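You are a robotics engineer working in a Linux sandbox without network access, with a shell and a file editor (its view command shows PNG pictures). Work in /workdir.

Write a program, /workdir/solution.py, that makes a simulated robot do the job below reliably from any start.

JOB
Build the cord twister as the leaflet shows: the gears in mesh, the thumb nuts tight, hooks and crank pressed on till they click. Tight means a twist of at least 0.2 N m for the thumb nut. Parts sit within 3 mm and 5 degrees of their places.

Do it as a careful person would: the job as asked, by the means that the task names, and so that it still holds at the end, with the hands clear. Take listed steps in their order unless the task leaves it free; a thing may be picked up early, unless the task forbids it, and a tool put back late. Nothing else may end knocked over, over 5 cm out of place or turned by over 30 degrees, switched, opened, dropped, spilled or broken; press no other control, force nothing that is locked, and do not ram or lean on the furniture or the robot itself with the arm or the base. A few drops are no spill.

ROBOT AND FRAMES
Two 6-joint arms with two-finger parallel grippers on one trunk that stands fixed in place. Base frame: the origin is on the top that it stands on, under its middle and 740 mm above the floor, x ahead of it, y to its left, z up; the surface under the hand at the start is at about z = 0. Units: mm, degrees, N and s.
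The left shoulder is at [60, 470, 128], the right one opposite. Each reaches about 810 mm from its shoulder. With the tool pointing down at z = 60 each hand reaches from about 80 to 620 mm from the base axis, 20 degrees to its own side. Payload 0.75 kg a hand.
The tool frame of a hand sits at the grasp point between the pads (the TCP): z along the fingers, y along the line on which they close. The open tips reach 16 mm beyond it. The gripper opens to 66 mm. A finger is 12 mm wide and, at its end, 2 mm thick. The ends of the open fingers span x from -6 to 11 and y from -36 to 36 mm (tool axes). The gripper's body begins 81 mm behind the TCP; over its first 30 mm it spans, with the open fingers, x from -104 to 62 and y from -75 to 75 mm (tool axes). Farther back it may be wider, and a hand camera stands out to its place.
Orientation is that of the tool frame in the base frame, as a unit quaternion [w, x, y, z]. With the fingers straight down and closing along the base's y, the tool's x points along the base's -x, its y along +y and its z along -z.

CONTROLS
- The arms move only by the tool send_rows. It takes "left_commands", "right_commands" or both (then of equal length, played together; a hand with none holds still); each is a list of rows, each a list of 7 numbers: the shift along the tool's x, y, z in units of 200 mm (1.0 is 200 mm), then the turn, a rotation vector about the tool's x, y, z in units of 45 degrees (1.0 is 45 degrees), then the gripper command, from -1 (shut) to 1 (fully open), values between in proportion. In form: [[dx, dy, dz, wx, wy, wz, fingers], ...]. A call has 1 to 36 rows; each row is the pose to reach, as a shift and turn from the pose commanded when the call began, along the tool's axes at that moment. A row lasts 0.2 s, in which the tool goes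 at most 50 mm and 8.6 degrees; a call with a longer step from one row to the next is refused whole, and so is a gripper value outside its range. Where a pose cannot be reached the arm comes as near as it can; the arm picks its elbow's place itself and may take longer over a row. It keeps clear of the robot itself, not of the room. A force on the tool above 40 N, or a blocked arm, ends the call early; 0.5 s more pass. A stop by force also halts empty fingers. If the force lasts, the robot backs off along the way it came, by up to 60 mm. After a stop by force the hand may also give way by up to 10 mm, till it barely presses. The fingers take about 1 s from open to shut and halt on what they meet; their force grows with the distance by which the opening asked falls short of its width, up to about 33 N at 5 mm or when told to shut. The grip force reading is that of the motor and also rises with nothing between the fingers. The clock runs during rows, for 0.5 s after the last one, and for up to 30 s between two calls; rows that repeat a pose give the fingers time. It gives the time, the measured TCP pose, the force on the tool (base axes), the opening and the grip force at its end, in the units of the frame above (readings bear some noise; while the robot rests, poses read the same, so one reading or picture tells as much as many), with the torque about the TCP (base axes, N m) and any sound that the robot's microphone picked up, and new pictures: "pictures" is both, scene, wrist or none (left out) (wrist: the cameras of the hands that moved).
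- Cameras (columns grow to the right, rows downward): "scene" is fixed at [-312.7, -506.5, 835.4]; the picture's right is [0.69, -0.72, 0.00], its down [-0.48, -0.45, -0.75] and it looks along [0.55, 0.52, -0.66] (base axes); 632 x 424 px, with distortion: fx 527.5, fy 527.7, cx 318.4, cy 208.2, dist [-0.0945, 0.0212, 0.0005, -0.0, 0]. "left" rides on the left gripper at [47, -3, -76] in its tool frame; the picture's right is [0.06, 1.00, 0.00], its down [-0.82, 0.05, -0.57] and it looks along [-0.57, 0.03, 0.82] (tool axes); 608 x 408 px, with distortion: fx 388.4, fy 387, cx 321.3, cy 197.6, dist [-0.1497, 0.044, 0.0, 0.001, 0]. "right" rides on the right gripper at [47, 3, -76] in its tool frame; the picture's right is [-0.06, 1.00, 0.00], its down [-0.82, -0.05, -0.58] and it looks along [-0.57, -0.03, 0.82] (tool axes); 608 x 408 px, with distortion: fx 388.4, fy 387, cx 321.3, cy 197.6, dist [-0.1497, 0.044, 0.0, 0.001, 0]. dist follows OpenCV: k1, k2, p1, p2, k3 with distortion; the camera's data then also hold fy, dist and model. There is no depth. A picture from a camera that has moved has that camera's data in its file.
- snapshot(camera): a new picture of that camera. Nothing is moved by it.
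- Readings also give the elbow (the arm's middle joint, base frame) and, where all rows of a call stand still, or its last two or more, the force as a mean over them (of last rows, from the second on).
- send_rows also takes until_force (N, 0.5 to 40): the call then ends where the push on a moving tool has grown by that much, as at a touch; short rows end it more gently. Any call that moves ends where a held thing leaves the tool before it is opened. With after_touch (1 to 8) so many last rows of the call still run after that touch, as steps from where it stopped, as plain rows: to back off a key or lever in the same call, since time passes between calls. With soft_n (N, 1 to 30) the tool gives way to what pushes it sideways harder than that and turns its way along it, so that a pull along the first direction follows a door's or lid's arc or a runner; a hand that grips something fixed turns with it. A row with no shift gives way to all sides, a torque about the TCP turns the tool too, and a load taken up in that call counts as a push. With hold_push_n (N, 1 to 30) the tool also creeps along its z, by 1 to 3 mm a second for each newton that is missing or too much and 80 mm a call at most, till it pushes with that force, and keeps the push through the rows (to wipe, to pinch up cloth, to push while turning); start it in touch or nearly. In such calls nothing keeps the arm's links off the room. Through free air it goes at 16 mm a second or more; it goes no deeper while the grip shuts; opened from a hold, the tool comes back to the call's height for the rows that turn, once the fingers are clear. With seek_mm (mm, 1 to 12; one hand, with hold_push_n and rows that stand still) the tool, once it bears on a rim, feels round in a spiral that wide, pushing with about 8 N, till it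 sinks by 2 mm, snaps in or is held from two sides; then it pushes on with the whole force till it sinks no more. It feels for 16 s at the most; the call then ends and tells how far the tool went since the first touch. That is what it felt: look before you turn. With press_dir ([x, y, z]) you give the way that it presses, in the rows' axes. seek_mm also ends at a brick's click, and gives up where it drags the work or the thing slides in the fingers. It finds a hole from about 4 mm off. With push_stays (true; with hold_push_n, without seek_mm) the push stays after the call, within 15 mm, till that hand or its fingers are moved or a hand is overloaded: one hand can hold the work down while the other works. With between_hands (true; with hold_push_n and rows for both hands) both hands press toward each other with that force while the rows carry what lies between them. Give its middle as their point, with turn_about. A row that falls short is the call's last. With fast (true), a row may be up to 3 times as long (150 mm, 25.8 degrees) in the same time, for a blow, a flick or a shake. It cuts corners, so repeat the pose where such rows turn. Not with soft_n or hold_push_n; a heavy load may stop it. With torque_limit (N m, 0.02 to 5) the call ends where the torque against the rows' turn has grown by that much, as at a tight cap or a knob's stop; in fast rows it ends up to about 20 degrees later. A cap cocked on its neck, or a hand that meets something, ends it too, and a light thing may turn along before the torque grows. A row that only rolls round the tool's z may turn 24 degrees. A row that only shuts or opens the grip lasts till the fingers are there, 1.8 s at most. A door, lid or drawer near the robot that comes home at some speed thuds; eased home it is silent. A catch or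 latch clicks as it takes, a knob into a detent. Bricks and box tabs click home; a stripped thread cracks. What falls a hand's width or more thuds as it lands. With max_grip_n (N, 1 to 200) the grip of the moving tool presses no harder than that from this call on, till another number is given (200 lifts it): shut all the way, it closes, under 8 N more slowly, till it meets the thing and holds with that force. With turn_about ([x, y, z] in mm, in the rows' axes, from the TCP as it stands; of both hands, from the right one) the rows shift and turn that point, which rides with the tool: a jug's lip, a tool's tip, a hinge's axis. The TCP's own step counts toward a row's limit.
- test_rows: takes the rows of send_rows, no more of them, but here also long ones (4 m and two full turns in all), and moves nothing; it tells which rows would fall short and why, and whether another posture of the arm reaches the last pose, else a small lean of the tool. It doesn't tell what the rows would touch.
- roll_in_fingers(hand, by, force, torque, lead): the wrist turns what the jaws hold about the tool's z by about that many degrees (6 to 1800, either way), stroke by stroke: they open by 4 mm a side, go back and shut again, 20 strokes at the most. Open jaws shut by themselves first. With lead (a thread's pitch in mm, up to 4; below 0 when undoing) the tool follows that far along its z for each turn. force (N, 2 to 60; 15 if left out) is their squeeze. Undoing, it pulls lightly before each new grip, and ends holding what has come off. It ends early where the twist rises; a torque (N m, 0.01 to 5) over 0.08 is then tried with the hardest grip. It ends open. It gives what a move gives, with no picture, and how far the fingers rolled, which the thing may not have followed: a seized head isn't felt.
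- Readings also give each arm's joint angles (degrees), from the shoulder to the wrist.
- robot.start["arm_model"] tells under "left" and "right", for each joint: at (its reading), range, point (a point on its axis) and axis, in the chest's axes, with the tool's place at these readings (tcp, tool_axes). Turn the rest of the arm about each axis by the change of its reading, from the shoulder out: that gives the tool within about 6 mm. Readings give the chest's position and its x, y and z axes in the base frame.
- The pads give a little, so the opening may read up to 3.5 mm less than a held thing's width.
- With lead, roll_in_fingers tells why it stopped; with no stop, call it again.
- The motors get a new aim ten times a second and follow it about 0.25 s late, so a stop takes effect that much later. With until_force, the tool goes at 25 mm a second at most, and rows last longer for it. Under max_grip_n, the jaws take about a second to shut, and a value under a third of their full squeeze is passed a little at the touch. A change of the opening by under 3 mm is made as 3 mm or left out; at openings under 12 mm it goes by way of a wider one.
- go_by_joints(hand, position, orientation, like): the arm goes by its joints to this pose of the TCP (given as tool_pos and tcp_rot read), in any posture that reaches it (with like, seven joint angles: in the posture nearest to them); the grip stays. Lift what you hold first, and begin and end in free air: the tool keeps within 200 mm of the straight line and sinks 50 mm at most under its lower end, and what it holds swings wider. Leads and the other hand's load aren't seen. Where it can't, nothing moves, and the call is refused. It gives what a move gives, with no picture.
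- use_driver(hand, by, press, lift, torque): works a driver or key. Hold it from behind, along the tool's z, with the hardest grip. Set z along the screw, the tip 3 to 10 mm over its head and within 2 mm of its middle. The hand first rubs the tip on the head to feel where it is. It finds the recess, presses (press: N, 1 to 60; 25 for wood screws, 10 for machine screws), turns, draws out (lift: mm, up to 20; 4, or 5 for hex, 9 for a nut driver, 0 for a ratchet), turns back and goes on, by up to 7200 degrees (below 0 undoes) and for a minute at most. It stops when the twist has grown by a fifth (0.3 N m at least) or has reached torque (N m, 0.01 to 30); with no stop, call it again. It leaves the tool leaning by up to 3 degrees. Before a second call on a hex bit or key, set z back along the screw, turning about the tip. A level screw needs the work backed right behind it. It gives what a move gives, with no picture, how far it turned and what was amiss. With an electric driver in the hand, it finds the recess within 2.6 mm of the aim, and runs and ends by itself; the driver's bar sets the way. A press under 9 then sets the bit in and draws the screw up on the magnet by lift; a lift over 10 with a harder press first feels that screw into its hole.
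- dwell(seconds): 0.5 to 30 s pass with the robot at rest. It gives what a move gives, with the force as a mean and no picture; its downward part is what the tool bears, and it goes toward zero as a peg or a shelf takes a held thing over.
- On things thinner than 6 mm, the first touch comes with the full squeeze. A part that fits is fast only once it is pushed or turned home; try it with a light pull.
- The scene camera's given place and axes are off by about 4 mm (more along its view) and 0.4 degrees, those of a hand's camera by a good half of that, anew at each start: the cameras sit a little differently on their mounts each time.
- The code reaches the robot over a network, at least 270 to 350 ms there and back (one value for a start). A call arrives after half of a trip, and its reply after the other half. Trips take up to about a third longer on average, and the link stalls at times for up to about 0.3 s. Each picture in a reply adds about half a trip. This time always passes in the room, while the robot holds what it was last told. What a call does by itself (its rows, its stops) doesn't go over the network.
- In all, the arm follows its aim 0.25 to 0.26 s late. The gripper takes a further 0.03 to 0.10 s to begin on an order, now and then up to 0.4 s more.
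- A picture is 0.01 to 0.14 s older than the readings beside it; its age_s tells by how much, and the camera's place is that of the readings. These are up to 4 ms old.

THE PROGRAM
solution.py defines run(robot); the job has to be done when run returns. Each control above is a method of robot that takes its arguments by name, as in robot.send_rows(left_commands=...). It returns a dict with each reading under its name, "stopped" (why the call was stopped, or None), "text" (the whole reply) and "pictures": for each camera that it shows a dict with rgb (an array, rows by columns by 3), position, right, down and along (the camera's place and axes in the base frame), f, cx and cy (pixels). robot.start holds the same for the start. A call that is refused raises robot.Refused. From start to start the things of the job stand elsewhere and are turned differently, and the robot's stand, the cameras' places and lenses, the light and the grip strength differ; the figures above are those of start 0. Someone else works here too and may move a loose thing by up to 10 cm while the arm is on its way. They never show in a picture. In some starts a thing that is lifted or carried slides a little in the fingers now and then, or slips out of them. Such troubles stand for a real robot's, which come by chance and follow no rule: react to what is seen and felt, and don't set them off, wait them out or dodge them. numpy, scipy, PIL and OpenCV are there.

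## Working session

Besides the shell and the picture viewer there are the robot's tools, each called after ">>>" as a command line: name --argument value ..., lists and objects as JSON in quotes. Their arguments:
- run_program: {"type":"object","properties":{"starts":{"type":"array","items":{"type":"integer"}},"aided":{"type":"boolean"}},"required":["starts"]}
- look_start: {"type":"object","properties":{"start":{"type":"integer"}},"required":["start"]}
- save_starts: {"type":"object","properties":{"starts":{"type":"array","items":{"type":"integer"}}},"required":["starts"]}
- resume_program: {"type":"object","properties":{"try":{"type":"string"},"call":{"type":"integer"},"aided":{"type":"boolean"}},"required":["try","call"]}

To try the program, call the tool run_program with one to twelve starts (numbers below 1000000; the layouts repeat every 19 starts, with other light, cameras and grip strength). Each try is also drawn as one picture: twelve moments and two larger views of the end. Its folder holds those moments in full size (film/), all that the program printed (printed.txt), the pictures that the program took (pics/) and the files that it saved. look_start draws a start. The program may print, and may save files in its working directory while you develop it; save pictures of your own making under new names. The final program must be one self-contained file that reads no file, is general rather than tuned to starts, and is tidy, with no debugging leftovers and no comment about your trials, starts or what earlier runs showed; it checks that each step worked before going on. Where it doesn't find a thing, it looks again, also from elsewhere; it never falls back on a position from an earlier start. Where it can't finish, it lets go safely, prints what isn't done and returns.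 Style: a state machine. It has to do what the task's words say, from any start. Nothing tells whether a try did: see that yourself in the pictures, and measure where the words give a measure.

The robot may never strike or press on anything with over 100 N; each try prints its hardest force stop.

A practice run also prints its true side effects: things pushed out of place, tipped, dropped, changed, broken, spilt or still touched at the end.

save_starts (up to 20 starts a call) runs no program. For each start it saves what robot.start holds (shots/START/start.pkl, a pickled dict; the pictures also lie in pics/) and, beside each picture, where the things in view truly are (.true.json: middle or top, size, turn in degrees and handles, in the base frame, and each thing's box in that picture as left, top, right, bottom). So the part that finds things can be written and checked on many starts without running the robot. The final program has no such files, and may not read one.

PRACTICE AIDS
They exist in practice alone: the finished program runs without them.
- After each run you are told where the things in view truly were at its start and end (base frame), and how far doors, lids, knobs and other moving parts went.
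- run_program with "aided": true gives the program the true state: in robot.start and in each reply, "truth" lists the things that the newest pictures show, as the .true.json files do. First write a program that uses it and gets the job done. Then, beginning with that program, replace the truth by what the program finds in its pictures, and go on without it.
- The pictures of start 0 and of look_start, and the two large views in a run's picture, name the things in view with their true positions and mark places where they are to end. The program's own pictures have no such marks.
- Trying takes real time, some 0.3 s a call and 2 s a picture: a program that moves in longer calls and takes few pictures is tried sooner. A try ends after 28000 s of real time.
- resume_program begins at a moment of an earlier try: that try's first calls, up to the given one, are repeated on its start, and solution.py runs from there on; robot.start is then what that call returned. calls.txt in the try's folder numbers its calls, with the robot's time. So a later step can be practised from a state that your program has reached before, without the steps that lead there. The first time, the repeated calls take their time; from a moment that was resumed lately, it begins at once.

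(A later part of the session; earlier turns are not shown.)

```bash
            return self.recover if self.troubles <= PATIENCE and self.done < len(STEPS) else self.finish

    # What is known of the table

    @property
    def step(self):
        return STEPS[self.done]

    @property
    def holding(self):
        return self.in_hand is not None and self.arm.gap > HOLDS[self.part.kind].width - 6

    def mounted(self, but=None):
        """The solids of the parts that are built in, in the base's frame."""
        return [solid for thing in self.built.values() if thing is not but for solid in thing.solids]

    def fixed(self, but=None):
        solids = list(ROBOT)
        if self.base is not None:
            solids += [solid.moved(self.base) for solid in BASE + self.mounted(but)]
        leaflets = [flat((485, y, 0)) for y in (-100, 150, 400)] if self.leaflet is None else [self.leaflet]
        return solids + [solid.moved(leaflet) for leaflet in leaflets for solid in LEAFLET]

    def room(self, but=None):
        return Room(self.fixed(but) + [solid for thing in self.things if thing is not self.part for solid in thing.solids])

    def load(self):
        """Points of the held part, in the tool frame."""
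        if self.in_hand is None:
            return []
        corners = corners_of(SHAPES[self.part.kind])
        if self.part.kind == "cover":
            corners = np.linspace(*np.linspace(corners[[0, 4]], corners[[2, 6]], 12, axis=1), 16).reshape(-1, 3)
        return [apply(self.in_hand, corners)]

    def doubt(self, thing):
        """How often such a thing was not to be had at this place."""
        return sum(ghost.kind == thing.kind and norm(ghost.middle - thing.middle) < 20 for ghost in self.ghosts)

    # Ways to take a part and to set it in

    def seats(self):
        """The poses that the part of this step may have on the base, in the base's frame."""
        step = self.step
        yaws = np.arange(0, 360, 15.0)
        if step.kind == "cover":
            yaws = [0.0]
        elif step.kind in TEETH and self.done:
            contact, pitch = heading(np.subtract(step.place, MIDDLE_PIN)), 360 / TEETH[step.kind]
            lead = (heading(self.built[STEPS[0]].pose[:, 0]) - contact) / 15
            yaws = contact + 180 + pitch * (0.5 - lead + np.arange(TEETH[step.kind]))
        return [flat((*step.place, step.seat), yaw) for yaw in yaws]

    def placing(self, in_hand, room):
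        """The cost, the seat and the opening of the best way to build the part in from this hold, or None."""
        ways = []
        for seat in self.seats() if tilt_of(in_hand) > 132 else ():
            tool = self.base @ seat @ inv(in_hand)
            fit = fitness(self.left, tool, room, HOLDS[self.step.kind].width, 60)
            if fit:
                askew = abs(heading(-seat[:, 0])) / 150 if self.step.kind == "crank" else 0
                ways.append((fit[0] + abs(self.left.solve(tool)[5]) / 400 + askew, seat, fit[1]))
        return min(ways, key=lambda way: way[0], default=None)

    def grips(self, arm, thing, room):
        """The ways in which an arm can take a thing, as (cost, choice, opening), the best first."""
        ways = []
        for cost, *choice in grip_choices(thing):
            tool = grip_on(thing, *choice)
            fit = fitness(arm, tool, room, HOLDS[thing.kind].width)
            if fit:
                ways.append((cost + fit[0] + abs(arm.solve(tool)[5]) / 400, choice, fit[1]))
        return sorted(ways, key=lambda way: way[0])

    def final_grip(self, thing, room):
        """The best grip of the left hand on a thing from which it can be built in, or None."""
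        best = None
        for cost, choice, opening in self.grips(self.left, thing, room):
            if best and best[0] < cost + 1:
                break
            in_hand = inv(grip_on(thing, *choice)) @ thing.pose
            way = tilt_of(in_hand) > 134 and self.placing(in_hand, room)
            if way and (best is None or cost + way[0] < best[0]):
                best = cost + way[0], choice, opening
        return best

    def staging(self, arm, in_hand, room):
        """The cost, the pose and the opening of a good way to put the part down for the left hand, or None."""
        kind, rest, ways = self.part.kind, resting(self.part), []
        for spot in sorted(SPOTS, key=lambda spot: norm(spot - STAGES[arm.side])):
            poses = [flat(spot, yaw) @ rest for yaw in range(0, 360, 30)]
            fits = [(fitness(arm, pose @ inv(in_hand), room, HOLDS[kind].width), Thing(kind, pose)) for pose in poses
                    if room.free(Thing(kind, pose))]
            fits = sorted((entry for entry in fits if entry[0]), key=lambda entry: entry[0][0])
            for (cost, opening), moved in fits[:1 if self.part.upright and kind != "cover" else None]:
                final = self.final_grip(moved, room)
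                if final:
                    ways.append((cost + final[0], moved.pose, opening))
                elif arm is self.right and self.grips(self.left, moved, room):
                    ways.append((cost + 20, moved.pose, opening))
            if len(ways) >= (4 if self.part.upright else 12):
                break
        return min(ways, key=lambda way: way[0], default=None)

    # Moves

    def use(self, arm):
        """Make this the working arm, with the other one out of its way."""
        for other in (self.left, self.right):
            if other is not arm and norm((other.pose - PARKED[other.side])[:3, 3]) > 30:
                other.follow(route(other, PARKED[other.side], self.room()))
        self.arm = arm or self.arm

    def travel(self, goal, picture=False):
        pace = 35.0 if self.in_hand is None else 22.0
        self.arm.follow(route(self.arm, goal, self.room(), self.load(), pace), picture)

    def view_from(self, poses, clearance=15):
        """Yield a picture from each of the poses that the working arm can get to."""
        arm, room = self.arm, self.room()
        for pose in poses:
            cost = strain(arm, pose, WIDE)
            if cost is not None and cost < 5 and room.clearance(pose, WIDE, True, self.load()) > clearance:
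                arm.opening = WIDE if self.in_hand is None else SHUT
                try:
                    self.travel(pose, picture=True)
                except OutOfReach:
                    continue
                yield arm.look()

    def view_round(self, place, distance, count):
        """Yield so many pictures of a place from different sides."""
        outwards = heading(place - SHOULDER[self.arm.side])
        sides = ((0, 25), (55, 25), (-55, 25), (0, 50), (110, 20), (-110, 20), (30, 45), (-30, 45), (160, 15))
        poses = [viewpoint(place, distance, outwards + aside, slant) for aside, slant in sides]
        return itertools.islice(self.view_from(poses), count)

    def descend(self, goal, heights=(10, 4, 0)):
        """Come down to a pose in short moves, each of which takes out what the last one left."""
        for height in heights:
            self.arm.go(backed(goal, height), pace=12)
        self.arm.settle(goal)

    def push(self, force):
        """Push straight down, a little harder each time, until there is a click or the force is reached."""
        arm, start = self.arm, self.arm.pose
        for depth in range(7, 38, 3):
            arm.follow([arm.solve(shifted(start, -Z * depth))], pressing=True)
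            self.note("push", depth, (arm.pose - start)[:3, 3], arm.push, arm.clicked)
            if arm.clicked or arm.push > force or arm.pose[2, 3] < start[2, 3] - 9:
                break
        arm.relax()

    def let_go(self, opening):
        self.arm.grip(opening)
        self.in_hand = None
        self.rise()

    def rise(self):
        self.arm.go(raised(self.arm, backed(self.arm.pose, 45), 0), pace=15)

    # Measurements

    def relook(self, shots, reach, ends):
        """Measure the part anew; tells whether it lies about as it was thought to."""
        part, about = self.part, frame(self.part.middle)
        others = [solid for thing in self.things if thing is not part and norm(thing.middle - part.middle) < 150
                  for solid in thing.solids]
        turns = (0,) if part.upright else (-12, -6, 0, 6, 12)
        if part.kind in TEETH:
            turns = np.arange(4) * 90 / TEETH[part.kind]
        poses = [about @ flat((0, 0, 0), angle) @ inv(about) @ part.pose for angle in turns]
        thing = identify(part.kind, shots, poses, reach, others, ends)
        self.note("relook", shots, thing)
        if thing.score < LOOKS[part.kind].support:
            raise Trouble(f"the {part.kind} is not where it was")
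        change = step_between(grip_on(part, *self.choice), grip_on(thing, *self.choice))
        part.pose = thing.pose
        return norm(change[:3]) < reach + 3 and norm(change[3:]) < 20

    def measure_hold(self):
        """Measure how the part sits in the fingers; tells whether it was seen there."""
        kind, shot = self.part.kind, self.arm.look()
        if not self.holding:
            raise Trouble(f"the {kind} has slipped out")
        pad = apply(inv(self.in_hand), pad_of(kind))
        fit = Fit([shot], SHAPES[kind], shot.tool @ self.in_hand, spread_of(self.in_hand, (1, 0.4, 1, 1, 3, 2), pad), (8, 5, 3, 2))
        if fit.support < 0.6 or norm(fit.step[:3]) > 1.5 or norm(fit.step[3:]) > 3:
            slides = [shot.tool @ frame(pad_of(kind) + Z * out, turn(Y * angle)) @ frame(-pad_of(kind)) @ self.in_hand
                      for out in (-3, 0, 3, 6) for angle in range(-16, 17, 8)]
            spread = spread_of(self.in_hand, (3, 0.4, 3, 1, 6, 2), pad)
            fits = [Fit([shot], SHAPES[kind], pose, spread, (8, 5, 3, 2)) for pose in slides]
            fit = max([fit, *fits], key=lambda other: other.support + 0.03 * (other is fit))
        self.note("hold", shot, fit, self.in_hand)
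        if fit.support > 0.4:
            self.in_hand = inv(shot.tool) @ fit.pose
        return fit.support > 0.4

    def base_marks(self, but=None):
        """The solids by which the base is measured, in its frame, and the parts that may hide them."""
        if any(step.kind == "cover" and thing is not but for step, thing in self.built.items()):
            return [solid for solid in BASE + self.mounted(but) if solid.paint and solid.corners[:, 2].max() > 40], []
        return BASE, [solid.moved(self.base) for solid in self.mounted()]

    def measure_base(self, shot, but=None, spread=(1, 1, 0.7, 0.15, 0.15, 0.4)):
        """The base's pose as this picture has it."""
        marks, others = self.base_marks(but)
        if self.in_hand is not None:
            others += [solid.moved(shot.tool @ self.in_hand) for solid in SHAPES[self.part.kind]]
        fit = Fit([shot], marks, self.base, spread, (10, 6, 3, 2), others)
        if fit.support < 0.7 or norm(fit.step[:2]) > 2.5:
            guess, _ = scan([shot], marks, [self.base @ flat((0, 0, 0), angle) for angle in range(-8, 9, 2)], 14, others)
            other = Fit([shot], marks, guess, (2, 2, 0.7, 0.15, 0.15, 1), (6, 3, 2), others)
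            fit = other if other.support > fit.support + 0.03 else fit
        self.note("base", shot, fit, others, marks)
        self.base_lost = fit.support < 0.4 or fit.count < 30
        if self.base_lost:
            raise Trouble("the base is not where it was")
        return fit.pose

    def measure_built(self, shot, base, thing):
        """The fit of a part that is built in."""
        others = [solid.moved(base) for solid in self.mounted(thing)]
        turns = np.arange(4) * 90 / TEETH[thing.kind] if thing.kind in TEETH else (0,)
        if thing.kind in ("hook", "crank"):
            turns = range(-24, 25, 6)
        rises = range(0, 10, 3) if thing is self.built[self.step] else (0,)
        poses = [base @ thing.pose @ flat(Z * rise, angle) for angle in turns for rise in rises]
        pose, _ = scan([shot], SHAPES[thing.kind], poses, 0.8, others)
        fit = Fit([shot], SHAPES[thing.kind], pose, (0.4, 0.4, 3, 1, 1, 4), (4, 3, 2), others)
        self.note("built", shot, fit, thing, base)
        return fit

    # States: finding things

    def survey(self):
        """Look over the whole table, from other places each time. The bare base also serves to calibrate the arms."""
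        shift, swing = (35 * towards(140 * self.surveys), 20 * (-1) ** self.surveys) if self.surveys else (0, 0)
        self.surveys += 1
        self.part, shots = None, []
        for arm in (self.left, self.right):
            self.use(arm)
            shots += self.view_from(frame(np.add((x, y, 190), shift), hand_turn(yaw + swing)) for x, y, yaw in LOOKOUTS[arm.side])
            if self.base is None:
                fits = [fit for fit in map(find_base, shots) if fit]
                if not fits:
                    raise Trouble("the base is not to be seen")
                self.base = levelled(max(fits, key=lambda fit: fit.count).pose)
            shots += self.view_from(viewpoint(self.base[:3, 3] + Z * 10, distance, yaw + swing, slant)
                                    for distance, yaw, slant in BASE_VIEWS[arm.side])
        if not self.built:
            sightings = [(shot, inv(shot.tool) @ fit.pose, fit.evidence) for shot, fit in zip(shots, map(find_base, shots))
                         if fit and norm((fit.pose - self.base)[:3, 3]) < 60]
            self.base = calibrate([self.left, self.right], sightings, self.base)
            for shot in shots:
                shot.refresh()
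        if self.leaflet is None:
            self.leaflet = find_leaflet(shots, [solid.moved(self.base) for solid in BASE])
        wanted = collections.Counter([step.kind for step in set(STEPS) - set(self.built)] + ["peg board", "roll"])
        self.things = find_things(shots, wanted, self.fixed(), doubt=self.doubt)
        return self.choose

    def seek(self):
        """Look for a part round the place where it was last."""
        lost, place = self.part, self.part.middle * (1, 1, 0)
        self.things = [thing for thing in self.things if thing is not lost]
        self.ghosts.append(lost)
        self.use(self.left if norm(place - SHOULDER["left"]) < norm(place - SHOULDER["right"]) + 120 else self.right)
        found = find_things(list(self.view_round(place, 300, 3)), {lost.kind: 1}, self.fixed(), self.things, self.doubt,
                            lambda other: norm(other - place) < 170)
        self.note("found", [(thing.middle, thing.score) for thing in found])
        if not found or self.doubt(found[0]) > 2:
            return self.survey
        self.part = found[0]
        self.things.append(self.part)
        return self.plan

    def seek_base(self):
        self.use(self.left)
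        shots, (marks, others) = list(self.view_round(self.base[:3, 3], 330, 3)), self.base_marks()
        places = [self.base[:3, 3], *patches(shots, Look("green", 40, PLATE_TOP, 0.3, None, None), [
            np.zeros_like(shot.hidden, bool) for shot in shots])[:2]]
        poses = [flat(place, heading(self.base[:, 0]) + angle) for place in places for angle in range(-42, 43, 3)]
        fit = Fit(shots, marks, scan(shots[:2], marks, poses, 20)[0], (5, 5, 1, 0.2, 0.2, 3))
        self.note("base found", fit.support, step_between(self.base, fit.pose))
        if fit.support > 0.35:
            self.base = levelled(fit.pose)
        self.base_lost = False
        return self.recover

    # States: fetching a part

    def choose(self):
        if self.done == len(STEPS):
            return self.finish
        self.part = None
        if self.step in self.built:
            return self.reach_nut
        parts = [thing for thing in self.things if thing.kind == self.step.kind]
        if not parts:
            raise Trouble(f"no {self.step.kind} is to be seen")
        self.part = min(parts, key=lambda thing: norm(thing.middle - HOME["left"]) + 500 * self.doubt(thing))
        return self.plan

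    def plan(self):
        """Choose a grip: one to build the part in with, or else one to move it to where there is such a grip."""
        room = self.room()
        grip = self.final_grip(self.part, room)
        ways = [(*grip, self.left, True)] if grip else []
        for arm in (self.left, self.right) if not grip or grip[0] > 8 else ():
            for cost, choice, opening in self.grips(arm, self.part, room)[:3]:
                way = self.staging(arm, inv(grip_on(self.part, *choice)) @ self.part.pose, room)
                if way:
                    ways.append((cost + way[0] + 2, choice, opening, arm, False))
                    break
        if not ways:
            raise Trouble(f"the {self.part.kind} cannot be taken")
        _, self.choice, self.opening, arm, self.direct = min(ways, key=lambda way: way[0])
        self.use(arm)
        return self.locate

    def locate(self):
        """Look at the part from close by."""
        tool, pitch = grip_on(self.part, *self.choice), self.choice[1]
        yaw = heading(np.cross(tool[:3, 1], Z))
        poses = [backed(tool, 55)] if -40 < pitch <= 0 and self.part.upright else []
        poses += [viewpoint(apply(tool, pad_of(self.part.kind)), distance, yaw + aside, 35 + share * pitch)
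                  for aside in (0, 45, -45, 90, -90, 180) for share in (0.4, 0) for distance in (165, 210)]
        self.sighting = next(self.view_from(poses, 5), None)
        if self.sighting is None:
            self.arm.failures.append(tool)
            raise Trouble(f"the {self.part.kind} cannot be looked at")
        if self.relook([self.sighting], 10, (0, 180)):
            return self.grasp
        self.troubles += 0.5
        return self.plan if self.troubles < PATIENCE else self.finish

    def grasp(self):
        arm, part = self.arm, self.part
        arm.opening = self.opening
        self.travel(backed(grip_on(part, *self.choice), 36))
        arm.go(backed(grip_on(part, *self.choice), 12), picture=True)
        if not self.relook([self.sighting, arm.look()], 3, (0,)):
            raise Trouble(f"the {part.kind} has moved")
        self.descend(grip_on(part, *self.choice), (5, 0))
        tool = arm.pose
        arm.grip(SHUT)
        self.note("gripped", arm.gap, step_between(grip_on(part, *self.choice), tool))
        if not -4.5 < arm.gap - HOLDS[part.kind].width < 2:
            arm.failures.append(tool)
            raise Trouble(f"the {part.kind} is not in the fingers")
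        self.in_hand = inv(tool) @ part.pose
        self.in_hand[1, 3] -= apply(self.in_hand, HOLDS[part.kind].point)[1]
        arm.go(backed(tool, 40), pace=12, picture=True)
        self.measure_hold()
        return self.carry if self.direct else self.put_down

    def put_down(self):
        """Set the part on a free spot, from where the left hand takes it anew."""
        arm, way = self.arm, self.staging(self.arm, self.in_hand, self.room())
        if not way:
            raise Trouble(f"there is no room to put the {self.part.kind} down")
        _, goal, self.opening = way
        self.travel(shifted(goal @ inv(self.in_hand), Z * 30), picture=True)
        self.measure_hold()
        tool = goal @ inv(self.in_hand)
        arm.go(shifted(tool, Z * 4), pace=10)
        arm.go(shifted(tool, -Z * 1.5), pace=4, pressing=True)
        arm.relax()
        self.part.pose = shifted(goal, (arm.pose - tool)[:3, 3] * (1, 1, 0))
        self.note("put", self.part.middle, step_between(tool, arm.pose))
        self.let_go(self.opening)
        self.troubles += 0.5
        return self.plan if self.troubles < PATIENCE else self.finish

    # States: building a part in

    def carry(self):
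        """Bring the part over its seat, and measure both from there."""
        step, way = self.step, self.placing(self.in_hand, self.room())
        if not way:
            return self.put_down
        _, self.seat, self.opening = way
        self.travel(shifted(self.base @ self.seat @ inv(self.in_hand), Z * (step.entry + 22 - step.seat)), picture=True)
        self.measure_hold()
        self.seated = self.measure_base(self.arm.look()) @ self.seat @ inv(self.in_hand)
        if norm(step_between(self.arm.pose, self.seated)[3:]) > 3:
            self.arm.go(self.over(step.entry + 16), pace=12, picture=True)
            self.measure_hold()
            self.seated = self.measure_base(self.arm.look()) @ self.seat @ inv(self.in_hand)
        return self.insert

    def over(self, height):
        """The tool pose that has the held part over its seat at this height."""
        return shifted(self.seated, Z * (height - self.step.seat))

    def height(self):
        return self.step.seat + ((self.arm.pose - self.seated) @ self.in_hand)[2, 3]

    def work_in(self, height):
        """If the held part has stuck above a height, feel round and twist it under a light push until it sinks."""
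        arm, stuck = self.arm, self.height()
        if stuck < height:
            return
        start, twist = self.over(stuck - 4) @ self.in_hand, 180 / TEETH.get(self.step.kind, 120)
        for angles in np.arange(0, 1440, 30).reshape(-1, 6):
            poses = [nudged(start, np.r_[(0.5 + angle / 700) * towards(angle), 0, 0, twist * np.sin(np.radians(angle))])
                     for angle in angles]
            arm.follow([arm.solve(pose @ inv(self.in_hand)) for pose in poses], pressing=True)
            self.note("wiggle", self.height(), arm.push)
            if self.height() < max(stuck - 2.5, height - 1):
                self.seated = shifted(arm.pose, Z * (self.step.seat - self.height()))
                return
        raise Trouble(f"the {self.step.kind} does not go on")

    def insert(self):
        arm, step = self.arm, self.step
        self.descend(self.over(step.entry + 1.5))
        self.note("over", step_between(self.over(step.entry + 1.5) @ self.in_hand, arm.pose @ self.in_hand))
        first, last = step.entry - 7, step.rest - 2.5
        for height in np.linspace(first, last, 2 + int((first - last) / 12)):
            arm.go(self.over(height), pace=6, pressing=True)
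            self.note("down", height, self.height(), step_between(self.seated, arm.pose)[:2], arm.push)
            self.work_in(max(height, step.rest) + 4.5)
        arm.clicked = False
        if step.kind == "hook":
            self.push(24)
        else:
            arm.relax()
        self.fast = arm.clicked or step.rest == step.seat
        self.things.remove(self.part)
        self.built[step] = Thing(step.kind, self.seat if self.fast else shifted(self.seat, Z * (step.rest - step.seat)))
        self.let_go(self.opening)
        return self.check

    def check(self):
        """See that the part of this step is in its place, and go on with it or with the next one."""
        step, thing = self.step, self.built[self.step]
        self.use(self.left)
        for shot in self.view_round(self.base[:3, 3] + Z * 10, 230, 3):
            base = self.measure_base(shot, thing, (3, 3, 0.7, 0.15, 0.15, 2))
            self.base = levelled(base)
            fit = self.measure_built(shot, base, thing)
            found = inv(base) @ fit.pose
            if fit.support > 0.4 and norm(found[:2, 3] - step.place) < 3 and found[2, 3] < thing.pose[2, 3] + 3.5:
                break
        else:
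            return self.mend(self.base @ found if fit.support > 0.5 else None)
        if step.kind != "cover":
            thing.pose = flat(thing.pose[:3, 3], heading(found[:, 0]))
        if not self.fast:
            return self.reach_nut if step.kind == "nut" else self.press
        if step.kind in TEETH and self.done:
            middle = self.built[STEPS[0]]
            middle.pose = flat(middle.pose[:3, 3], heading((inv(base) @ self.measure_built(shot, base, middle).pose)[:, 0]))
        self.done += 1
        self.troubles, self.fast, self.left.failures, self.right.failures = 0, False, [], []
        return self.choose

    def mend(self, pose):
        """The next state for a part that is not in its place: it stands proud at a pose, or it is gone."""
        step = self.step
        self.troubles += 1
        if self.troubles > PATIENCE:
            return self.finish
        if pose is not None and step.kind in PRESSES:
            return self.press
        if pose is not None and step.kind == "nut":
            self.built[step].pose, self.fast = flat((*step.place, step.rest)), False
            return self.reach_nut
        self.part = Thing(step.kind, self.base @ self.built.pop(step).pose if pose is None else pose)
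        self.built.pop(step, None)
        self.things.append(self.part)
        return self.seek if pose is None else self.plan

    def press(self):
        """Press the part home with the fingertips."""
        arm, step, thing = self.arm, self.step, self.built[self.step]
        height, opening, force = PRESSES[step.kind]
        room, ways = self.room(thing), []
        for yaw in range(0, 360, 180 if step.kind == "hook" else 15):
            hold = tips_at(Z * height, yaw, PAD_X)
            cost = strain(arm, self.base @ thing.pose @ hold, opening)
            if cost is not None and room.clearance(self.base @ thing.pose @ hold, WIDE / 2) > 0:
                ways.append((cost + abs(arm.solve(self.base @ thing.pose @ hold)[5]) / 400, hold))
        if not ways:
            raise Trouble(f"the {step.kind} cannot be pressed")
        hold = min(ways, key=lambda way: way[0])[1]
        arm.opening = WIDE
        self.travel(shifted(self.base @ thing.pose @ hold, Z * 45), picture=True)
        tool = self.measure_base(arm.look(), thing) @ thing.pose @ hold
        arm.grip(opening)
        self.descend(shifted(tool, Z * 2.5), (26, 8, 0))
        arm.clicked = False
        self.push(force)
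        self.rise()
        self.fast = arm.clicked or step.kind == "cover"
        if not self.fast:
            raise Trouble(f"the {step.kind} has not clicked")
        thing.pose[2, 3] = step.seat
        return self.check

    # States: screwing a nut down

    def reach_nut(self):
        """Come over the nut with the wrist wound back, and find how far there is room to turn."""
        self.use(self.left)
        arm, room = self.arm, self.room()
        self.nut, self.turned = apply(self.base, self.built[self.step].pose[:3, 3]), 0
        joints = arm.solve(tips_at(self.nut + Z * 5, 0, 0))
        if joints is None:
            raise Trouble("the nut is out of reach")
        poses = {roll: true_pose(arm.side, np.r_[joints[:5], roll], arm.errors) for roll in range(-165, 166, 15)}
        runs = itertools.groupby(poses, lambda roll: room.clearance(poses[roll], NUT_OPENING) > 1)
        rolls = max((list(run) for free, run in runs if free), key=len, default=[])
        if len(rolls) < 5:
            raise Trouble("there is no room to turn the nut")
        self.stroke = rolls[0], rolls[-1]
        arm.opening = NUT_OPENING
        self.travel(shifted(poses[rolls[0]], Z * 22))
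        return self.screw

    def take_nut(self):
        """Wind the open hand back, centre it on the nut and shut it. Returns the twist of the wrist's own friction."""
        arm = self.arm
        arm.grip(NUT_OPENING)
        arm.roll(self.stroke[0] - arm.joints[5], picture=True)
        drag, shot = np.clip(abs(arm.twist), 0.04, 0.12), arm.look()
        pose, _ = scan([shot], SHAPES["nut"], [frame(self.nut)], 8)
        fit = Fit([shot], SHAPES["nut"], pose, (2, 2, 2, 0.3, 0.3, 0.01), (8, 5, 3, 2))
        self.note("nut", shot, fit)
        if fit.support < 0.45:
            raise Trouble("the nut is not on its post")
        self.base = shifted(self.base, (fit.pose[:3, 3] - self.nut) * (1, 1, 0))
        self.nut = fit.pose[:3, 3]
        goal = tips_at(self.nut + Z * 5, heading(-arm.pose[:, 0]), 0)
        miss = step_between(arm.pose, goal)
        if norm(miss[2:5]) > 1.2 or norm(miss[:2]) > 2.5:
            arm.go(shifted(goal, Z * 4), pace=6)
            arm.go(goal, pace=6)
        arm.settle(goal)
        arm.grip(SHUT)
        self.note("shut", step_between(goal, arm.pose), arm.gap, drag)
        if arm.gap < HOLDS["nut"].width - 5:
            raise Trouble("the nut is not in the fingers")
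        return drag

    def screw(self):
        """One long stroke, under a light push until the nut has taken to its thread."""
        arm = self.arm
        self.take_nut()
        if not self.turned and self.built[self.step].pose[2, 3] > COVER_TOP:
            arm.go(shifted(arm.pose, -Z * 2.5), pace=6, pressing=True)
        start = arm.joints[5]
        arm.roll(self.stroke[1] - start, torque_limit=0.2)
        self.turned += arm.joints[5] - start
        self.note("stroke", arm.joints[5] - start, self.turned, arm.twist, arm.push)
        if arm.reply["stopped"]:
            return self.tighten
        if self.turned > 9 * 360:
            raise Trouble("the nut does not get tight")
        return self.screw

    def tighten(self):
        """Turn on by small steps until the nut is well tight or the fingers slip on it."""
        arm, drag, twists = self.arm, self.take_nut(), [0.0]
        while len(twists) < 16 and twists[-1] < VERY_TIGHT and not (max(twists) > TIGHT and twists[-1] < max(twists) - 0.1):
            arm.roll(4, 2.1)
            twists.append(arm.twist - drag)
        self.note("twists", np.array(twists))
        if max(twists) < TIGHT:
            self.turned += 360
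            return self.screw
        self.built[self.step].pose[2, 3], self.fast = COVER_TOP, True
        self.let_go(NUT_OPENING)
        return self.check

    # States: troubles and the end

    def recover(self):
        """Get the hand clear, and take the step up again from where things are now."""
        arm = self.arm
        if not self.holding:
            if self.in_hand is not None:
                self.part.pose, self.in_hand = arm.pose @ self.in_hand, None
            if arm.opening == SHUT:
                arm.grip(min(WIDE, arm.gap + 14))
        if arm.pose[2, 3] < 100:
            self.rise()
        if self.base_lost:
            return self.seek_base
        if self.step in self.built:
            return self.check
        if self.holding:
            return self.carry if self.direct and self.troubles % 4 < 3 else self.put_down
        return self.survey if self.part is None else self.seek

    def finish(self):
        """Set down what is still held, and take both hands out of the way."""
        arm = self.arm
        if self.holding and self.troubles < PATIENCE + 2:
            self.put_down()
        elif self.holding:
            arm.go(shifted(arm.pose, -Z * self.room().clearance(arm.pose, arm.gap, False, self.load())), pace=6)
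        if arm.opening == SHUT:
            self.let_go(min(WIDE, arm.gap + 14))
        self.use(None)

    def note(self, *words):
        pass


def run(robot):
    Job(robot).work()
E
cat > dev/devhead.py <<'E'
import pickle as _pickle, time as _time, traceback as _tb, copy as _copy
np.set_printoptions(suppress=True, linewidth=200, precision=2)


class Rec:
    def __init__(s, r):
        s.r = r; s.start = r.start; s.log = []; s.Refused = r.Refused; s.add('start', {}, r.start)

    def add(s, n, k, o):
        o = dict(o)
        if o.get('pictures'): o['pictures'] = {c: dict(p, rgb=cv2.imencode('.png', p['rgb'])[1]) for c, p in o['pictures'].items()}
        s.log.append(dict(name=n, args=k, o=o))

    def __getattr__(s, n):
        def f(**k):
            o = getattr(s.r, n)(**k); s.add(n, k, o); return o
        return f

    def save(s):
        _pickle.dump(s.log, open('log.pkl', 'wb'))


def _overlay(v, solids, pose, others=(), crop=None, scale=1, text=''):
    im = np.clip(v.image, 0, 255).astype(np.uint8)
    if scale != 1: im = cv2.resize(im, None, fx=scale, fy=scale, interpolation=cv2.INTER_CUBIC)
    P = outline(v, solids, pose, others)[0]
    for u in v.pixels(apply(pose, P)): cv2.circle(im, tuple(int(x) for x in ((u + 0.5) * scale - 0.5) * 16), 8, (0, 255, 255), -1, cv2.LINE_AA, 4)
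    im = im[::-1, ::-1].copy(); cv2.putText(im, str(text), (3, 14), 0, 0.45, (255, 0, 255), 1)
    return im


class Halt(Exception): pass


class Dev(Job):
    out = None; count = 0; offset = 0; stop = staticmethod(lambda job, name: False); errors = []
    def n(s): return len(s.robot.log) - 1 + Dev.offset
    def say(s, *w):
        Dev.out.write('%d %s\n' % (s.n(), ' '.join(str(x) for x in w))); Dev.out.flush()

    def pic(s, im):
        Dev.count += 1
        cv2.imwrite('n%03d.jpg' % Dev.count, im[..., ::-1], [1, 88]); return 'n%03d' % Dev.count

    def note(s, what, *w):
        if what == 'relook':
            shots, t = w
            s.say(' relook', t.kind, '%.2f' % t.score, t.middle, 'moved', t.middle - s.part.middle, 'tilt %.1f' % tilt_of(t.pose), s.pic(_overlay(shots[-1], SHAPES[t.kind], t.pose, text='relook %.2f' % t.score)))
        elif what == 'hold':
            shot, f, old = w; new = inv(shot.tool) @ f.pose; c = frame(apply(inv(old), pad_of(s.part.kind)))
            s.say(' hold %.2f n%d' % (f.support, f.count), step_between(old @ c, new @ c), 'gap', s.arm.gap, s.pic(_overlay(shot, SHAPES[s.part.kind], f.pose, text='hold %.2f' % f.support)))
        elif what == 'base':
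            shot, f, others, marks = w
            s.say(' base %.2f n%d' % (f.support, f.count), step_between(s.base, f.pose), s.pic(_overlay(shot, marks, f.pose, others, text='base %.2f' % f.support)))
        elif what == 'nut':
            shot, f = w
            s.say(' nut %.2f' % f.support, f.pose[:3, 3], 'in tool', (inv(shot.tool) @ f.pose)[:3, 3], s.pic(_overlay(shot, SHAPES['nut'], f.pose)) if f.support < 0.6 else '')
        elif what == 'built':
            shot, f, t, base = w
            s.say(' built', t.kind, '%.2f n%d' % (f.support, f.count), step_between(t.pose, inv(base) @ f.pose), s.pic(_overlay(shot, SHAPES[t.kind], f.pose, text='built %.2f' % f.support)) if f.support < 0.6 else '')
        else:
            s.say(' ' + what, *w)

    def dump(s, name):
        d = dict(s.__dict__); d.pop('robot'); d['sighting'] = None
        arms = {}
        for k in ('left', 'right'):
            a = dict(d.pop(k).__dict__); a.pop('robot'); a.pop('reply'); arms[k] = a
        d['arm'] = s.arm.side
        enc = lambda t: None if t is None else dict(t.__dict__)
        d['part'] = s.things.index(s.part) if s.part in s.things else enc(s.part)
        d['things'] = [enc(t) for t in s.things]; d['ghosts'] = [enc(t) for t in s.ghosts]
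        d['built'] = {STEPS.index(k): enc(t) for k, t in s.built.items()}
        _pickle.dump((d, arms, name), open('state_%d.pkl' % s.n(), 'wb'))
        o = next(e['o'] for e in s.robot.log[::-1] if 'left_tool_pos' in e['o'])
        print(s.n(), o['time'], *o['left_tool_pos'], *o['right_tool_pos'], file=open('sigs.txt', 'a'))

    @classmethod
    def load_state(cls, robot, path):
        d, arms, name = _pickle.load(open(path, 'rb')); s = cls.__new__(cls)
        s.__dict__.update(ghosts=[], surveys=1, troubles=0, base_lost=False, fast=False, direct=True, sighting=None); s.__dict__.update(d); s.robot = robot
        for k in arms:
            a = Arm.__new__(Arm); a.failures, a.clicked = [], False; a.__dict__.update(arms[k]); a.robot = robot; a.read(dict(robot.start, pictures={})); setattr(s, k, a)
        def dec(x):
            t = Thing.__new__(Thing); t.__dict__.update(x); return t
        s.arm = getattr(s, d['arm']); s.things = [dec(x) for x in d['things']]; s.ghosts = [dec(x) for x in s.ghosts]
        if isinstance(d['built'], list): s.done = len(d['built']); d['built'] = dict(enumerate(d['built']))
        s.built = {STEPS[k]: dec(x) for k, x in d['built'].items()}
        s.part = None if d['part'] is None else s.things[d['part']] if isinstance(d['part'], int) else dec(d['part'])
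        Dev.offset = int(path.split('_')[-1].split('.')[0])
        return s, getattr(s, {'grasp': 'locate'}.get(name, name))

    def attempt(s, state):
        name = state.__name__
        s.dump(name)
        if Dev.stop(s, name): raise Halt
        t0 = _time.process_time()
        s.say(name.upper(), s.done, s.arm.side, s.part.kind if s.part else '', 't=%.0f' % s.robot.log[-1]['o'].get('time', 0))
        def inner():
            try: return state()
            except (Trouble, s.robot.Refused, ValueError) as e:
                s.say(' TROUBLE', type(e).__name__, e, _tb.format_exc()[-900:] if not isinstance(e, Trouble) else ''); raise
        inner.__name__ = name
        new = Job.attempt(s, inner)
        if name == 'survey': s.say(' things', [(t.kind, t.middle.round().tolist(), round(float(t.score), 2)) for t in s.things], s.left.errors, s.right.errors, 'leaflet', None if s.leaflet is None else s.leaflet[:2, 3])
        if name == 'plan': s.say(' choice', s.arm.side, s.choice, s.opening, s.direct)
        if _time.process_time() - t0 > 2: s.say(' cpu %.1f' % (_time.process_time() - t0))
        return new


def _find_state(o):
    import glob
    sig = np.r_[o['time'], o['left_tool_pos'], o['right_tool_pos']]; best = []
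    for f in sorted(glob.glob('/workdir/runs/*/sigs.txt')):
        for l in open(f):
            v = np.array(l.split(), float); best.append((norm((v[1:] - sig) * np.r_[0.02, np.ones(6)]), f.replace('sigs.txt', 'state_%d.pkl' % v[0])))
    d, f = min(best); print('resume', f[14:], round(d, 2)); return f


def drive(robot, resume=None, stop=lambda job, state: False, then=None, first=None):
    robot = Rec(robot); Dev.out = open('notes.txt', 'w'); Dev.stop = staticmethod(stop); job = None
    try:
        if robot.start['time'] > 0: job, state = Dev.load_state(robot, _find_state(robot.start)); state = getattr(job, resume) if resume else state
        else:
            job = Dev(robot); state = job.survey
        if first: state = first(job) or state
        try:
            while state: state = job.attempt(state)
        except Halt: pass
        if then: then(job)
    except Exception:
        print(_tb.format_exc()[-500:]); Dev.out.write(_tb.format_exc())
    finally:
        print('done', job and job.done, 'of', len(STEPS), 'calls', len(robot.log), 'cpu %.0f' % _time.process_time())
        robot.save(); Dev.out.close()
E
cat > dev/full.py <<'E'
def run(robot):
    drive(robot)
E
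python3 build.py dev/full.py && python3 -c "import solution" && python3 -m pyflakes core.py; grep -n "t=" runs/017_start3/notes.txt | tail -12
```

```text
1:227 CHOOSE left  t=529
2:227 PLAN left cover t=529
4:227 LOCATE left cover t=529
6:228 GRASP left cover t=533
10:234 CARRY left cover t=542
13:236 INSERT left cover t=554
18:244 CHECK left cover t=566
26:246 CHOOSE left  t=576
27:246 PLAN left nut t=576
29:246 LOCATE left nut t=576
31:247 GRASP left nut t=579
35:254 CARRY left nut t=589
python3.13: No module named pyflakes
```

>>> resume_program --try "017_start3" --call 246 --aided true

```text
start 3: the program ran to its end; ended at 1919 s after 516 calls; force stops 0; side effects: none; picture: runs/031_start3/film.png
truly, at the start (base frame, mm): twister base middle [272.0, 140.0, 29.0], turned -85.0 degrees; middle gear middle [222.0, 508.0, 11.0], turned -104.0 degrees; crank gear middle [211.0, 410.0, 21.0], turned 64.0 degrees; small gear middle [461.0, 243.0, 21.0], turned 106.0 degrees; spacer sleeve middle [454.0, 6.0, 13.0], turned -75.0 degrees; small gear middle [409.0, 539.0, 21.0], turned -161.0 degrees; spacer sleeve middle [282.0, 404.0, 13.0], turned -16.0 degrees; small gear middle [449.0, 306.0, 21.0], turned 15.0 degrees; spacer sleeve middle [396.0, 320.0, 13.0], turned 67.0 degrees; cover plate middle [194.0, -160.0, 13.0], turned 61.0 degrees; thumb nut middle [286.0, 354.0, 7.0], turned -171.0 degrees; cord hook middle [410.0, -144.0, 6.0], turned 2.0 degrees; thumb nut middle [387.0, 255.0, 7.0], turned 79.0 degrees; cord hook middle [428.0, 66.0, 8.0], turned -159.0 degrees; cord hook middle [452.0, 149.0, 8.0], turned 34.0 degrees; hand crank middle [490.0, -182.0, 9.0], turned -104.0 degrees
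truly, at the end (base frame, mm): twister base middle [280.0, 114.0, 29.0], turned -89.0 degrees; middle gear middle [281.0, 90.0, 24.0], turned -179.0 degrees; crank gear middle [279.0, 150.0, 34.0], turned 23.0 degrees; small gear middle [320.0, 112.0, 34.0], turned 135.0 degrees; spacer sleeve middle [229.0, 55.0, 24.0], turned -105.0 degrees; small gear middle [241.0, 111.0, 34.0], turned 106.0 degrees; spacer sleeve middle [279.0, 202.0, 24.0], turned -84.0 degrees; small gear middle [282.0, 44.0, 34.0], turned 45.0 degrees; spacer sleeve middle [333.0, 57.0, 24.0], turned -1.0 degrees; cover plate middle [281.0, 121.0, 49.0], turned -89.0 degrees; thumb nut middle [279.0, 202.0, 48.0], turned 103.0 degrees; cord hook middle [410.0, -144.0, 6.0], turned 2.0 degrees; thumb nut middle [333.0, 57.0, 48.0], turned 16.0 degrees; cord hook middle [319.0, 112.0, 67.0], turned -144.0 degrees; thumb nut middle [229.0, 55.0, 48.0], turned 160.0 degrees; cord hook middle [282.0, 44.0, 67.0], turned 72.0 degrees
resume 018_start3/state_246.pkl 0.0
Step 10, tighten: the nut is not on its post
Step 18, plan: the hook cannot be taken
Step 18, plan: the hook cannot be taken
Step 18, plan: the hook cannot be taken
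Step 18, plan: the hook cannot be taken
Step 18, plan: the hook cannot be taken
Step 18, plan: the hook cannot be taken
^^
  File "solution.py", line 544, in joint_errors
    return errors[:6] + np.r_[0, errors[6:11]] * weight_torques(side, joints)
                                                 ~~~~~~~~~~~~~~^^^^^^^^^^^^^^
  File "solution.py", line 533, in weight_torques
    tool, points, axes = chain(side, joints)
                         ~~~~~^^^^^^^^^^^^^^
  File "solution.py", line 95, in chain
    waist = turn(Z * joints[0])
                     ~~~~~~^^^
TypeError: 'NoneType' object is not subscriptable

done 17 of 19 calls 517 cpu 31
```

```bash
cd /workdir; R=$(ls -d runs/* | tail -1); echo $R; cut -c1-170 $R/notes.txt | head -150
```

```text
runs/031_start3
246 LOCATE 9 left nut t=576
247  relook nut 0.89 [287.79 353.54   6.02] moved [ 0.13 -0.42 -2.03] tilt 0.1 n001
247 GRASP 9 left nut t=579
249  relook nut 0.89 [288.22 353.46   6.15] moved [ 0.43 -0.08  0.13] tilt 0.1 n002
252  gripped 24.6 [ 0.4   0.43  1.02  0.15 -0.25  0.32]
253  hold 0.96 n68 [-1.67  0.12 -0.67 -0.05  0.93 -0.01] gap 24.6 n003
253 CARRY 9 left nut t=588
254  hold 0.96 n66 [-0.09 -0.01  0.08 -0.05  1.09  0.23] gap 24.6 n004
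254  base 0.86 n164 [ 0.6  -0.93 -0.7   0.04  0.03 -0.35] n005
254 INSERT 9 left nut t=591
259  over [-0.73  0.3  -2.04  0.36  0.37  0.17]
260  down 50.3 54.498981381548404 [ 1.58 -2.36] 5.7
261  down 44.5 47.56196436358286 [ 0.65 -1.37] 3.6
264 CHECK 9 left nut t=605
265  base 0.83 n316 [-0.06  0.02  0.15  0.18  0.03 -0.08] n006
265  built nut 0.91 n63 [-0.17  0.41 -1.36  0.04 -0.18  1.05] 
265 REACH_NUT 9 left nut t=607
267 SCREW 9 left nut t=618
269  nut 0.93 [263.88 229.89  45.43] in tool [-0.11  1.02 42.8 ] 
273  shut [-0.31  0.62 -0.27  0.67 -0.08  0.56] 23.0 0.06
275  stroke 330.9627279173841 330.9627279173841 0.13 7.7
275 SCREW 9 left nut t=632
277  nut 0.82 [263.51 229.86  44.72] in tool [ 1.09 -2.16 17.21] 
280  shut [ 0.1  -0.01  0.55 -0.33 -0.21  0.01] 24.6 0.04
281  stroke 328.30660506522474 659.2693329826088 0.1 0.2
281 SCREW 9 left nut t=647
283  nut 0.83 [263.81 230.11  44.25] in tool [ 0.77 -1.32 20.09] 
287  shut [ 0.26 -0.71 -1.26 -0.39 -0.46 -0.01] 25.0 0.06
288  stroke 329.32492986320983 988.5942628458187 0.12 -0.4
288 SCREW 9 left nut t=662
290  nut 0.85 [263.63 230.    43.15] in tool [-1.11  0.16 20.44] 
293  shut [ 0.35 -0.43 -0.64 -0.2  -0.58 -0.16] 25.0 0.05
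294  stroke 329.36150819051306 1317.9557710363317 0.15 -0.1
294 SCREW 9 left nut t=676
296  nut 0.78 [263.74 229.98  42.37] in tool [-0.63  0.19 20.84] 
297  shut [ 0.53 -0.83 -0.35 -0.27 -0.68  0.32] 23.0 0.08
298  stroke 329.5435512301117 1647.4993222664434 0.13 -0.3
298 SCREW 9 left nut t=687
300  nut 0.77 [263.64 229.89  41.36] in tool [-0.34 -0.14 21.35] 
301  shut [ 0.15 -0.13  0.15 -0.04 -0.55  0.26] 24.6 0.07
302  stroke 329.23240060627217 1976.7317228727156 0.1 0.2
302 SCREW 9 left nut t=699
304  nut 0.82 [263.48 229.93  40.39] in tool [-0.9  -0.09 22.11] 
307  shut [-0.18  0.23  1.02  0.11 -0.52  0.  ] 25.0 0.08
308  stroke 320.27711179431765 2297.008834667033 -0.04 0.6
308 TIGHTEN 9 left nut t=714
310  nut 0.08 [260.31 226.16  40.47] in tool [-3.18  7.44 24.22] n007
310  TROUBLE Trouble the nut is not on its post 
310 RECOVER 9 left nut t=720
311 CHECK 9 left nut t=721
313  base 0.41 n150 [  8.81 -10.89   2.82   0.06  -0.16  -3.32] n008
313  built nut 0.00 n0 [ 0.85 -0.87  5.48  0.05  0.12 -0.16] n009
314  base 0.48 n159 [  3.67 -14.28  -1.39   0.08   0.1    0.02] n010
314  built nut 0.14 n7 [ 0.8   0.04  1.84 -0.05 -0.02  0.08] n011
315  base 0.79 n297 [-0.9  -5.14 -1.04  0.18  0.06 -0.25] n012
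315  built nut 0.92 n60 [-0.82 -1.15 -5.85  0.18 -0.27 -0.07] 
315 REACH_NUT 9 left nut t=742
317 SCREW 9 left nut t=756
319  nut 0.96 [278.74 202.05  40.06] in tool [-3.03  2.07 50.58] 
322  shut [ 0.12 -0.03  0.5   0.2  -0.01 -0.14] 25.0 0.06
324  stroke 41.08846386146328 41.08846386146328 -0.13 -3.0
324 TIGHTEN 9 left nut t=766
326  nut 0.82 [278.21 202.65  39.66] in tool [-2.91 -0.61 21.11] 
331  shut [ 0.23 -0.16 -0.76  0.   -0.29  0.1 ] 24.6 0.05
335  twists [0.   0.24 0.25 0.27 0.16]
337 CHECK 9 left nut t=787
339  base 0.73 n282 [ 1.7  -1.61  0.07  0.13 -0.04  0.56] n013
339  built nut 0.97 n64 [-0.09  1.14 -1.2   0.07 -0.22 -0.7 ] 
339 CHOOSE 10 left nut t=796
339 PLAN 10 left nut t=796
339  choice left [330, 0, 0.0] 40 True
339 LOCATE 10 left nut t=796
340  relook nut 0.92 [388.57 254.15   5.58] moved [ 0.3  -0.55 -1.61] tilt 0.1 n014
340 GRASP 10 left nut t=800
342  relook nut 0.86 [388.7  254.09   5.78] moved [ 0.12 -0.06  0.21] tilt 0.1 n015
349  gripped 23.0 [-0.63  0.96 -2.38 -0.33  0.62  0.16]
350  hold 0.94 n60 [ 0.14  0.15  0.4   0.03  1.29 -0.14] gap 23.0 n016
350 CARRY 10 left nut t=814
351  hold 0.95 n61 [ 0.02  0.01 -0.01  0.04  0.45 -0.17] gap 23.0 n017
351  base 0.81 n57 [ 0.45  0.06 -0.36  0.02  0.01 -0.13] n018
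351 INSERT 10 left nut t=818
354  over [-0.21 -0.13  0.46  0.1   0.09  0.01]
355  down 50.3 54.789275497805036 [-0.73 -0.66] 8.3
356  down 44.5 46.56289740245113 [ 0.89 -1.66] 2.5
359 CHECK 10 left nut t=830
360  base 0.69 n304 [ 0.77 -0.33 -0.54 -0.01  0.02 -0.41] n019
360  built nut 0.62 n30 [ 0.9   0.73 -0.84 -0.06  0.09 -0.36] 
360 REACH_NUT 10 left nut t=832
362 SCREW 10 left nut t=843
364  nut 0.98 [335.58  57.96  45.01] in tool [-1.03 -0.61 46.02] 
368  shut [-0.13  0.59 -3.29  0.18  0.06 -0.04] 24.3 0.05
370  stroke 329.3984250056502 329.3984250056502 0.07 4.9
370 SCREW 10 left nut t=857
372  nut 0.86 [335.32  58.24  43.96] in tool [-1.06  0.6  17.27] 
376  shut [-0.08  0.52 -0.23 -0.13  0.01  0.08] 24.3 0.07
377  stroke 329.3199933005916 658.7184183062418 0.13 2.3
377 SCREW 10 left nut t=872
379  nut 0.89 [335.49  57.92  43.43] in tool [ 1.12  0.13 19.41] 
382  shut [-0.06  0.53 -0.79 -0.2  -0.08  0.  ] 24.6 0.05
383  stroke 329.4151025995613 988.1335209058032 0.12 1.1
383 SCREW 10 left nut t=887
385  nut 0.83 [335.5   58.2   42.17] in tool [ 1.43  1.4  19.46] 
392  shut [ 0.41 -0.5  -0.7  -0.61  0.51  0.26] 24.6 0.08
393  stroke 328.3761023489201 1316.5096232547232 0.12 4.0
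393 SCREW 10 left nut t=906
395  nut 0.86 [335.23  58.    41.46] in tool [-1.16 -0.15 20.38] 
402  shut [ 0.2   0.48 -0.86 -0.09  0.26 -0.16] 25.0 0.09
403  stroke 329.28447207225855 1645.7940953269817 0.12 4.1
403 SCREW 10 left nut t=924
405  nut 0.83 [335.53  58.2   40.4 ] in tool [ 0.71 -0.03 19.61] 
408  shut [ 0.17 -0.58  0.77 -0.41 -0.36 -0.1 ] 23.4 0.09
409  stroke 329.2550458994644 1975.0491412264462 0.07 4.5
409 SCREW 10 left nut t=939
411  nut 0.83 [335.33  58.09  39.57] in tool [-0.26  0.39 20.19] 
412  shut [ 0.27 -0.46 -1.22 -0.19 -0.23  0.51] 24.6 0.08
413  stroke 248.1270132792376 2223.176154505684 -0.28 2.0
413 TIGHTEN 10 left nut t=950
415  nut 0.88 [335.37  58.28  38.88] in tool [ 0.59  4.67 19.95] 
418  shut [ 0.24 -0.33  0.73 -0.08  0.1   0.01] 25.0 0.06
424  twists [ 0.    0.17  0.11 -0.05  0.01  0.13  0.45]
426 CHECK 10 left nut t=971
427  base 0.71 n310 [ 0.92 -1.32 -0.44 -0.01  0.02  0.02] n020
427  built nut 0.64 n30 [ 0.88  0.76 -0.9   0.03  0.15 -0.21] 
427 CHOOSE 11 left nut t=979
427 PLAN 11 left nut t=979
427  choice left [285, 0, 0.0] 40 True
427 LOCATE 11 left nut t=979
428  relook nut 0.88 [122.81  28.18   5.6 ] moved [ 0.89 -0.83 -1.76] tilt 0.1 n021
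428 GRASP 11 left nut t=983
430  relook nut 0.89 [122.71  27.96   6.01] moved [-0.09 -0.23  0.42] tilt 0.1 n022
434  gripped 25.0 [-0.31  0.14 -2.67 -0.16  0.12 -0.02]
435  hold 0.97 n70 [-1.51  0.17  0.17  0.03  2.22  0.05] gap 25.0 n023
435 CARRY 11 left nut t=993
436  hold 0.93 n68 [-0.01 -0.01  0.   -0.01  0.72  0.1 ] gap 25.0 n024
436  base 0.85 n149 [ 0.39 -0.12 -0.59 -0.01  0.   -0.1 ] n025
436 INSERT 11 left nut t=997
440  over [-0.04 -0.24 -0.62  0.07 -0.02  0.08]
441  down 50.3 55.82123567670295 [-0.48  0.23] 11.6
442  wiggle 55.96144088131763 1.3
443  wiggle 53.88827985281412 -0.4
444  wiggle 52.76564442244749 -4.7
445  down 44.5 47.25959014047542 [ 0.2  -0.33] 2.7
448 CHECK 11 left nut t=1016
449  base 0.68 n309 [ 0.08 -0.07 -0.52 -0.01  0.06  0.01] n026
449  built nut 0.79 n27 [ 0.82 -0.63  0.77 -0.14  0.22  0.15] 
449 REACH_NUT 11 left nut t=1018
451 SCREW 11 left nut t=1029
453  nut 0.90 [231.83  55.41  45.18] in tool [-1.24 -0.78 45.45] 
458  shut [ 0.01  1.6  -3.44  0.34  0.17  0.03] 24.6 0.07
460  stroke 329.0544302455952 329.0544302455952 0.11 5.4
```

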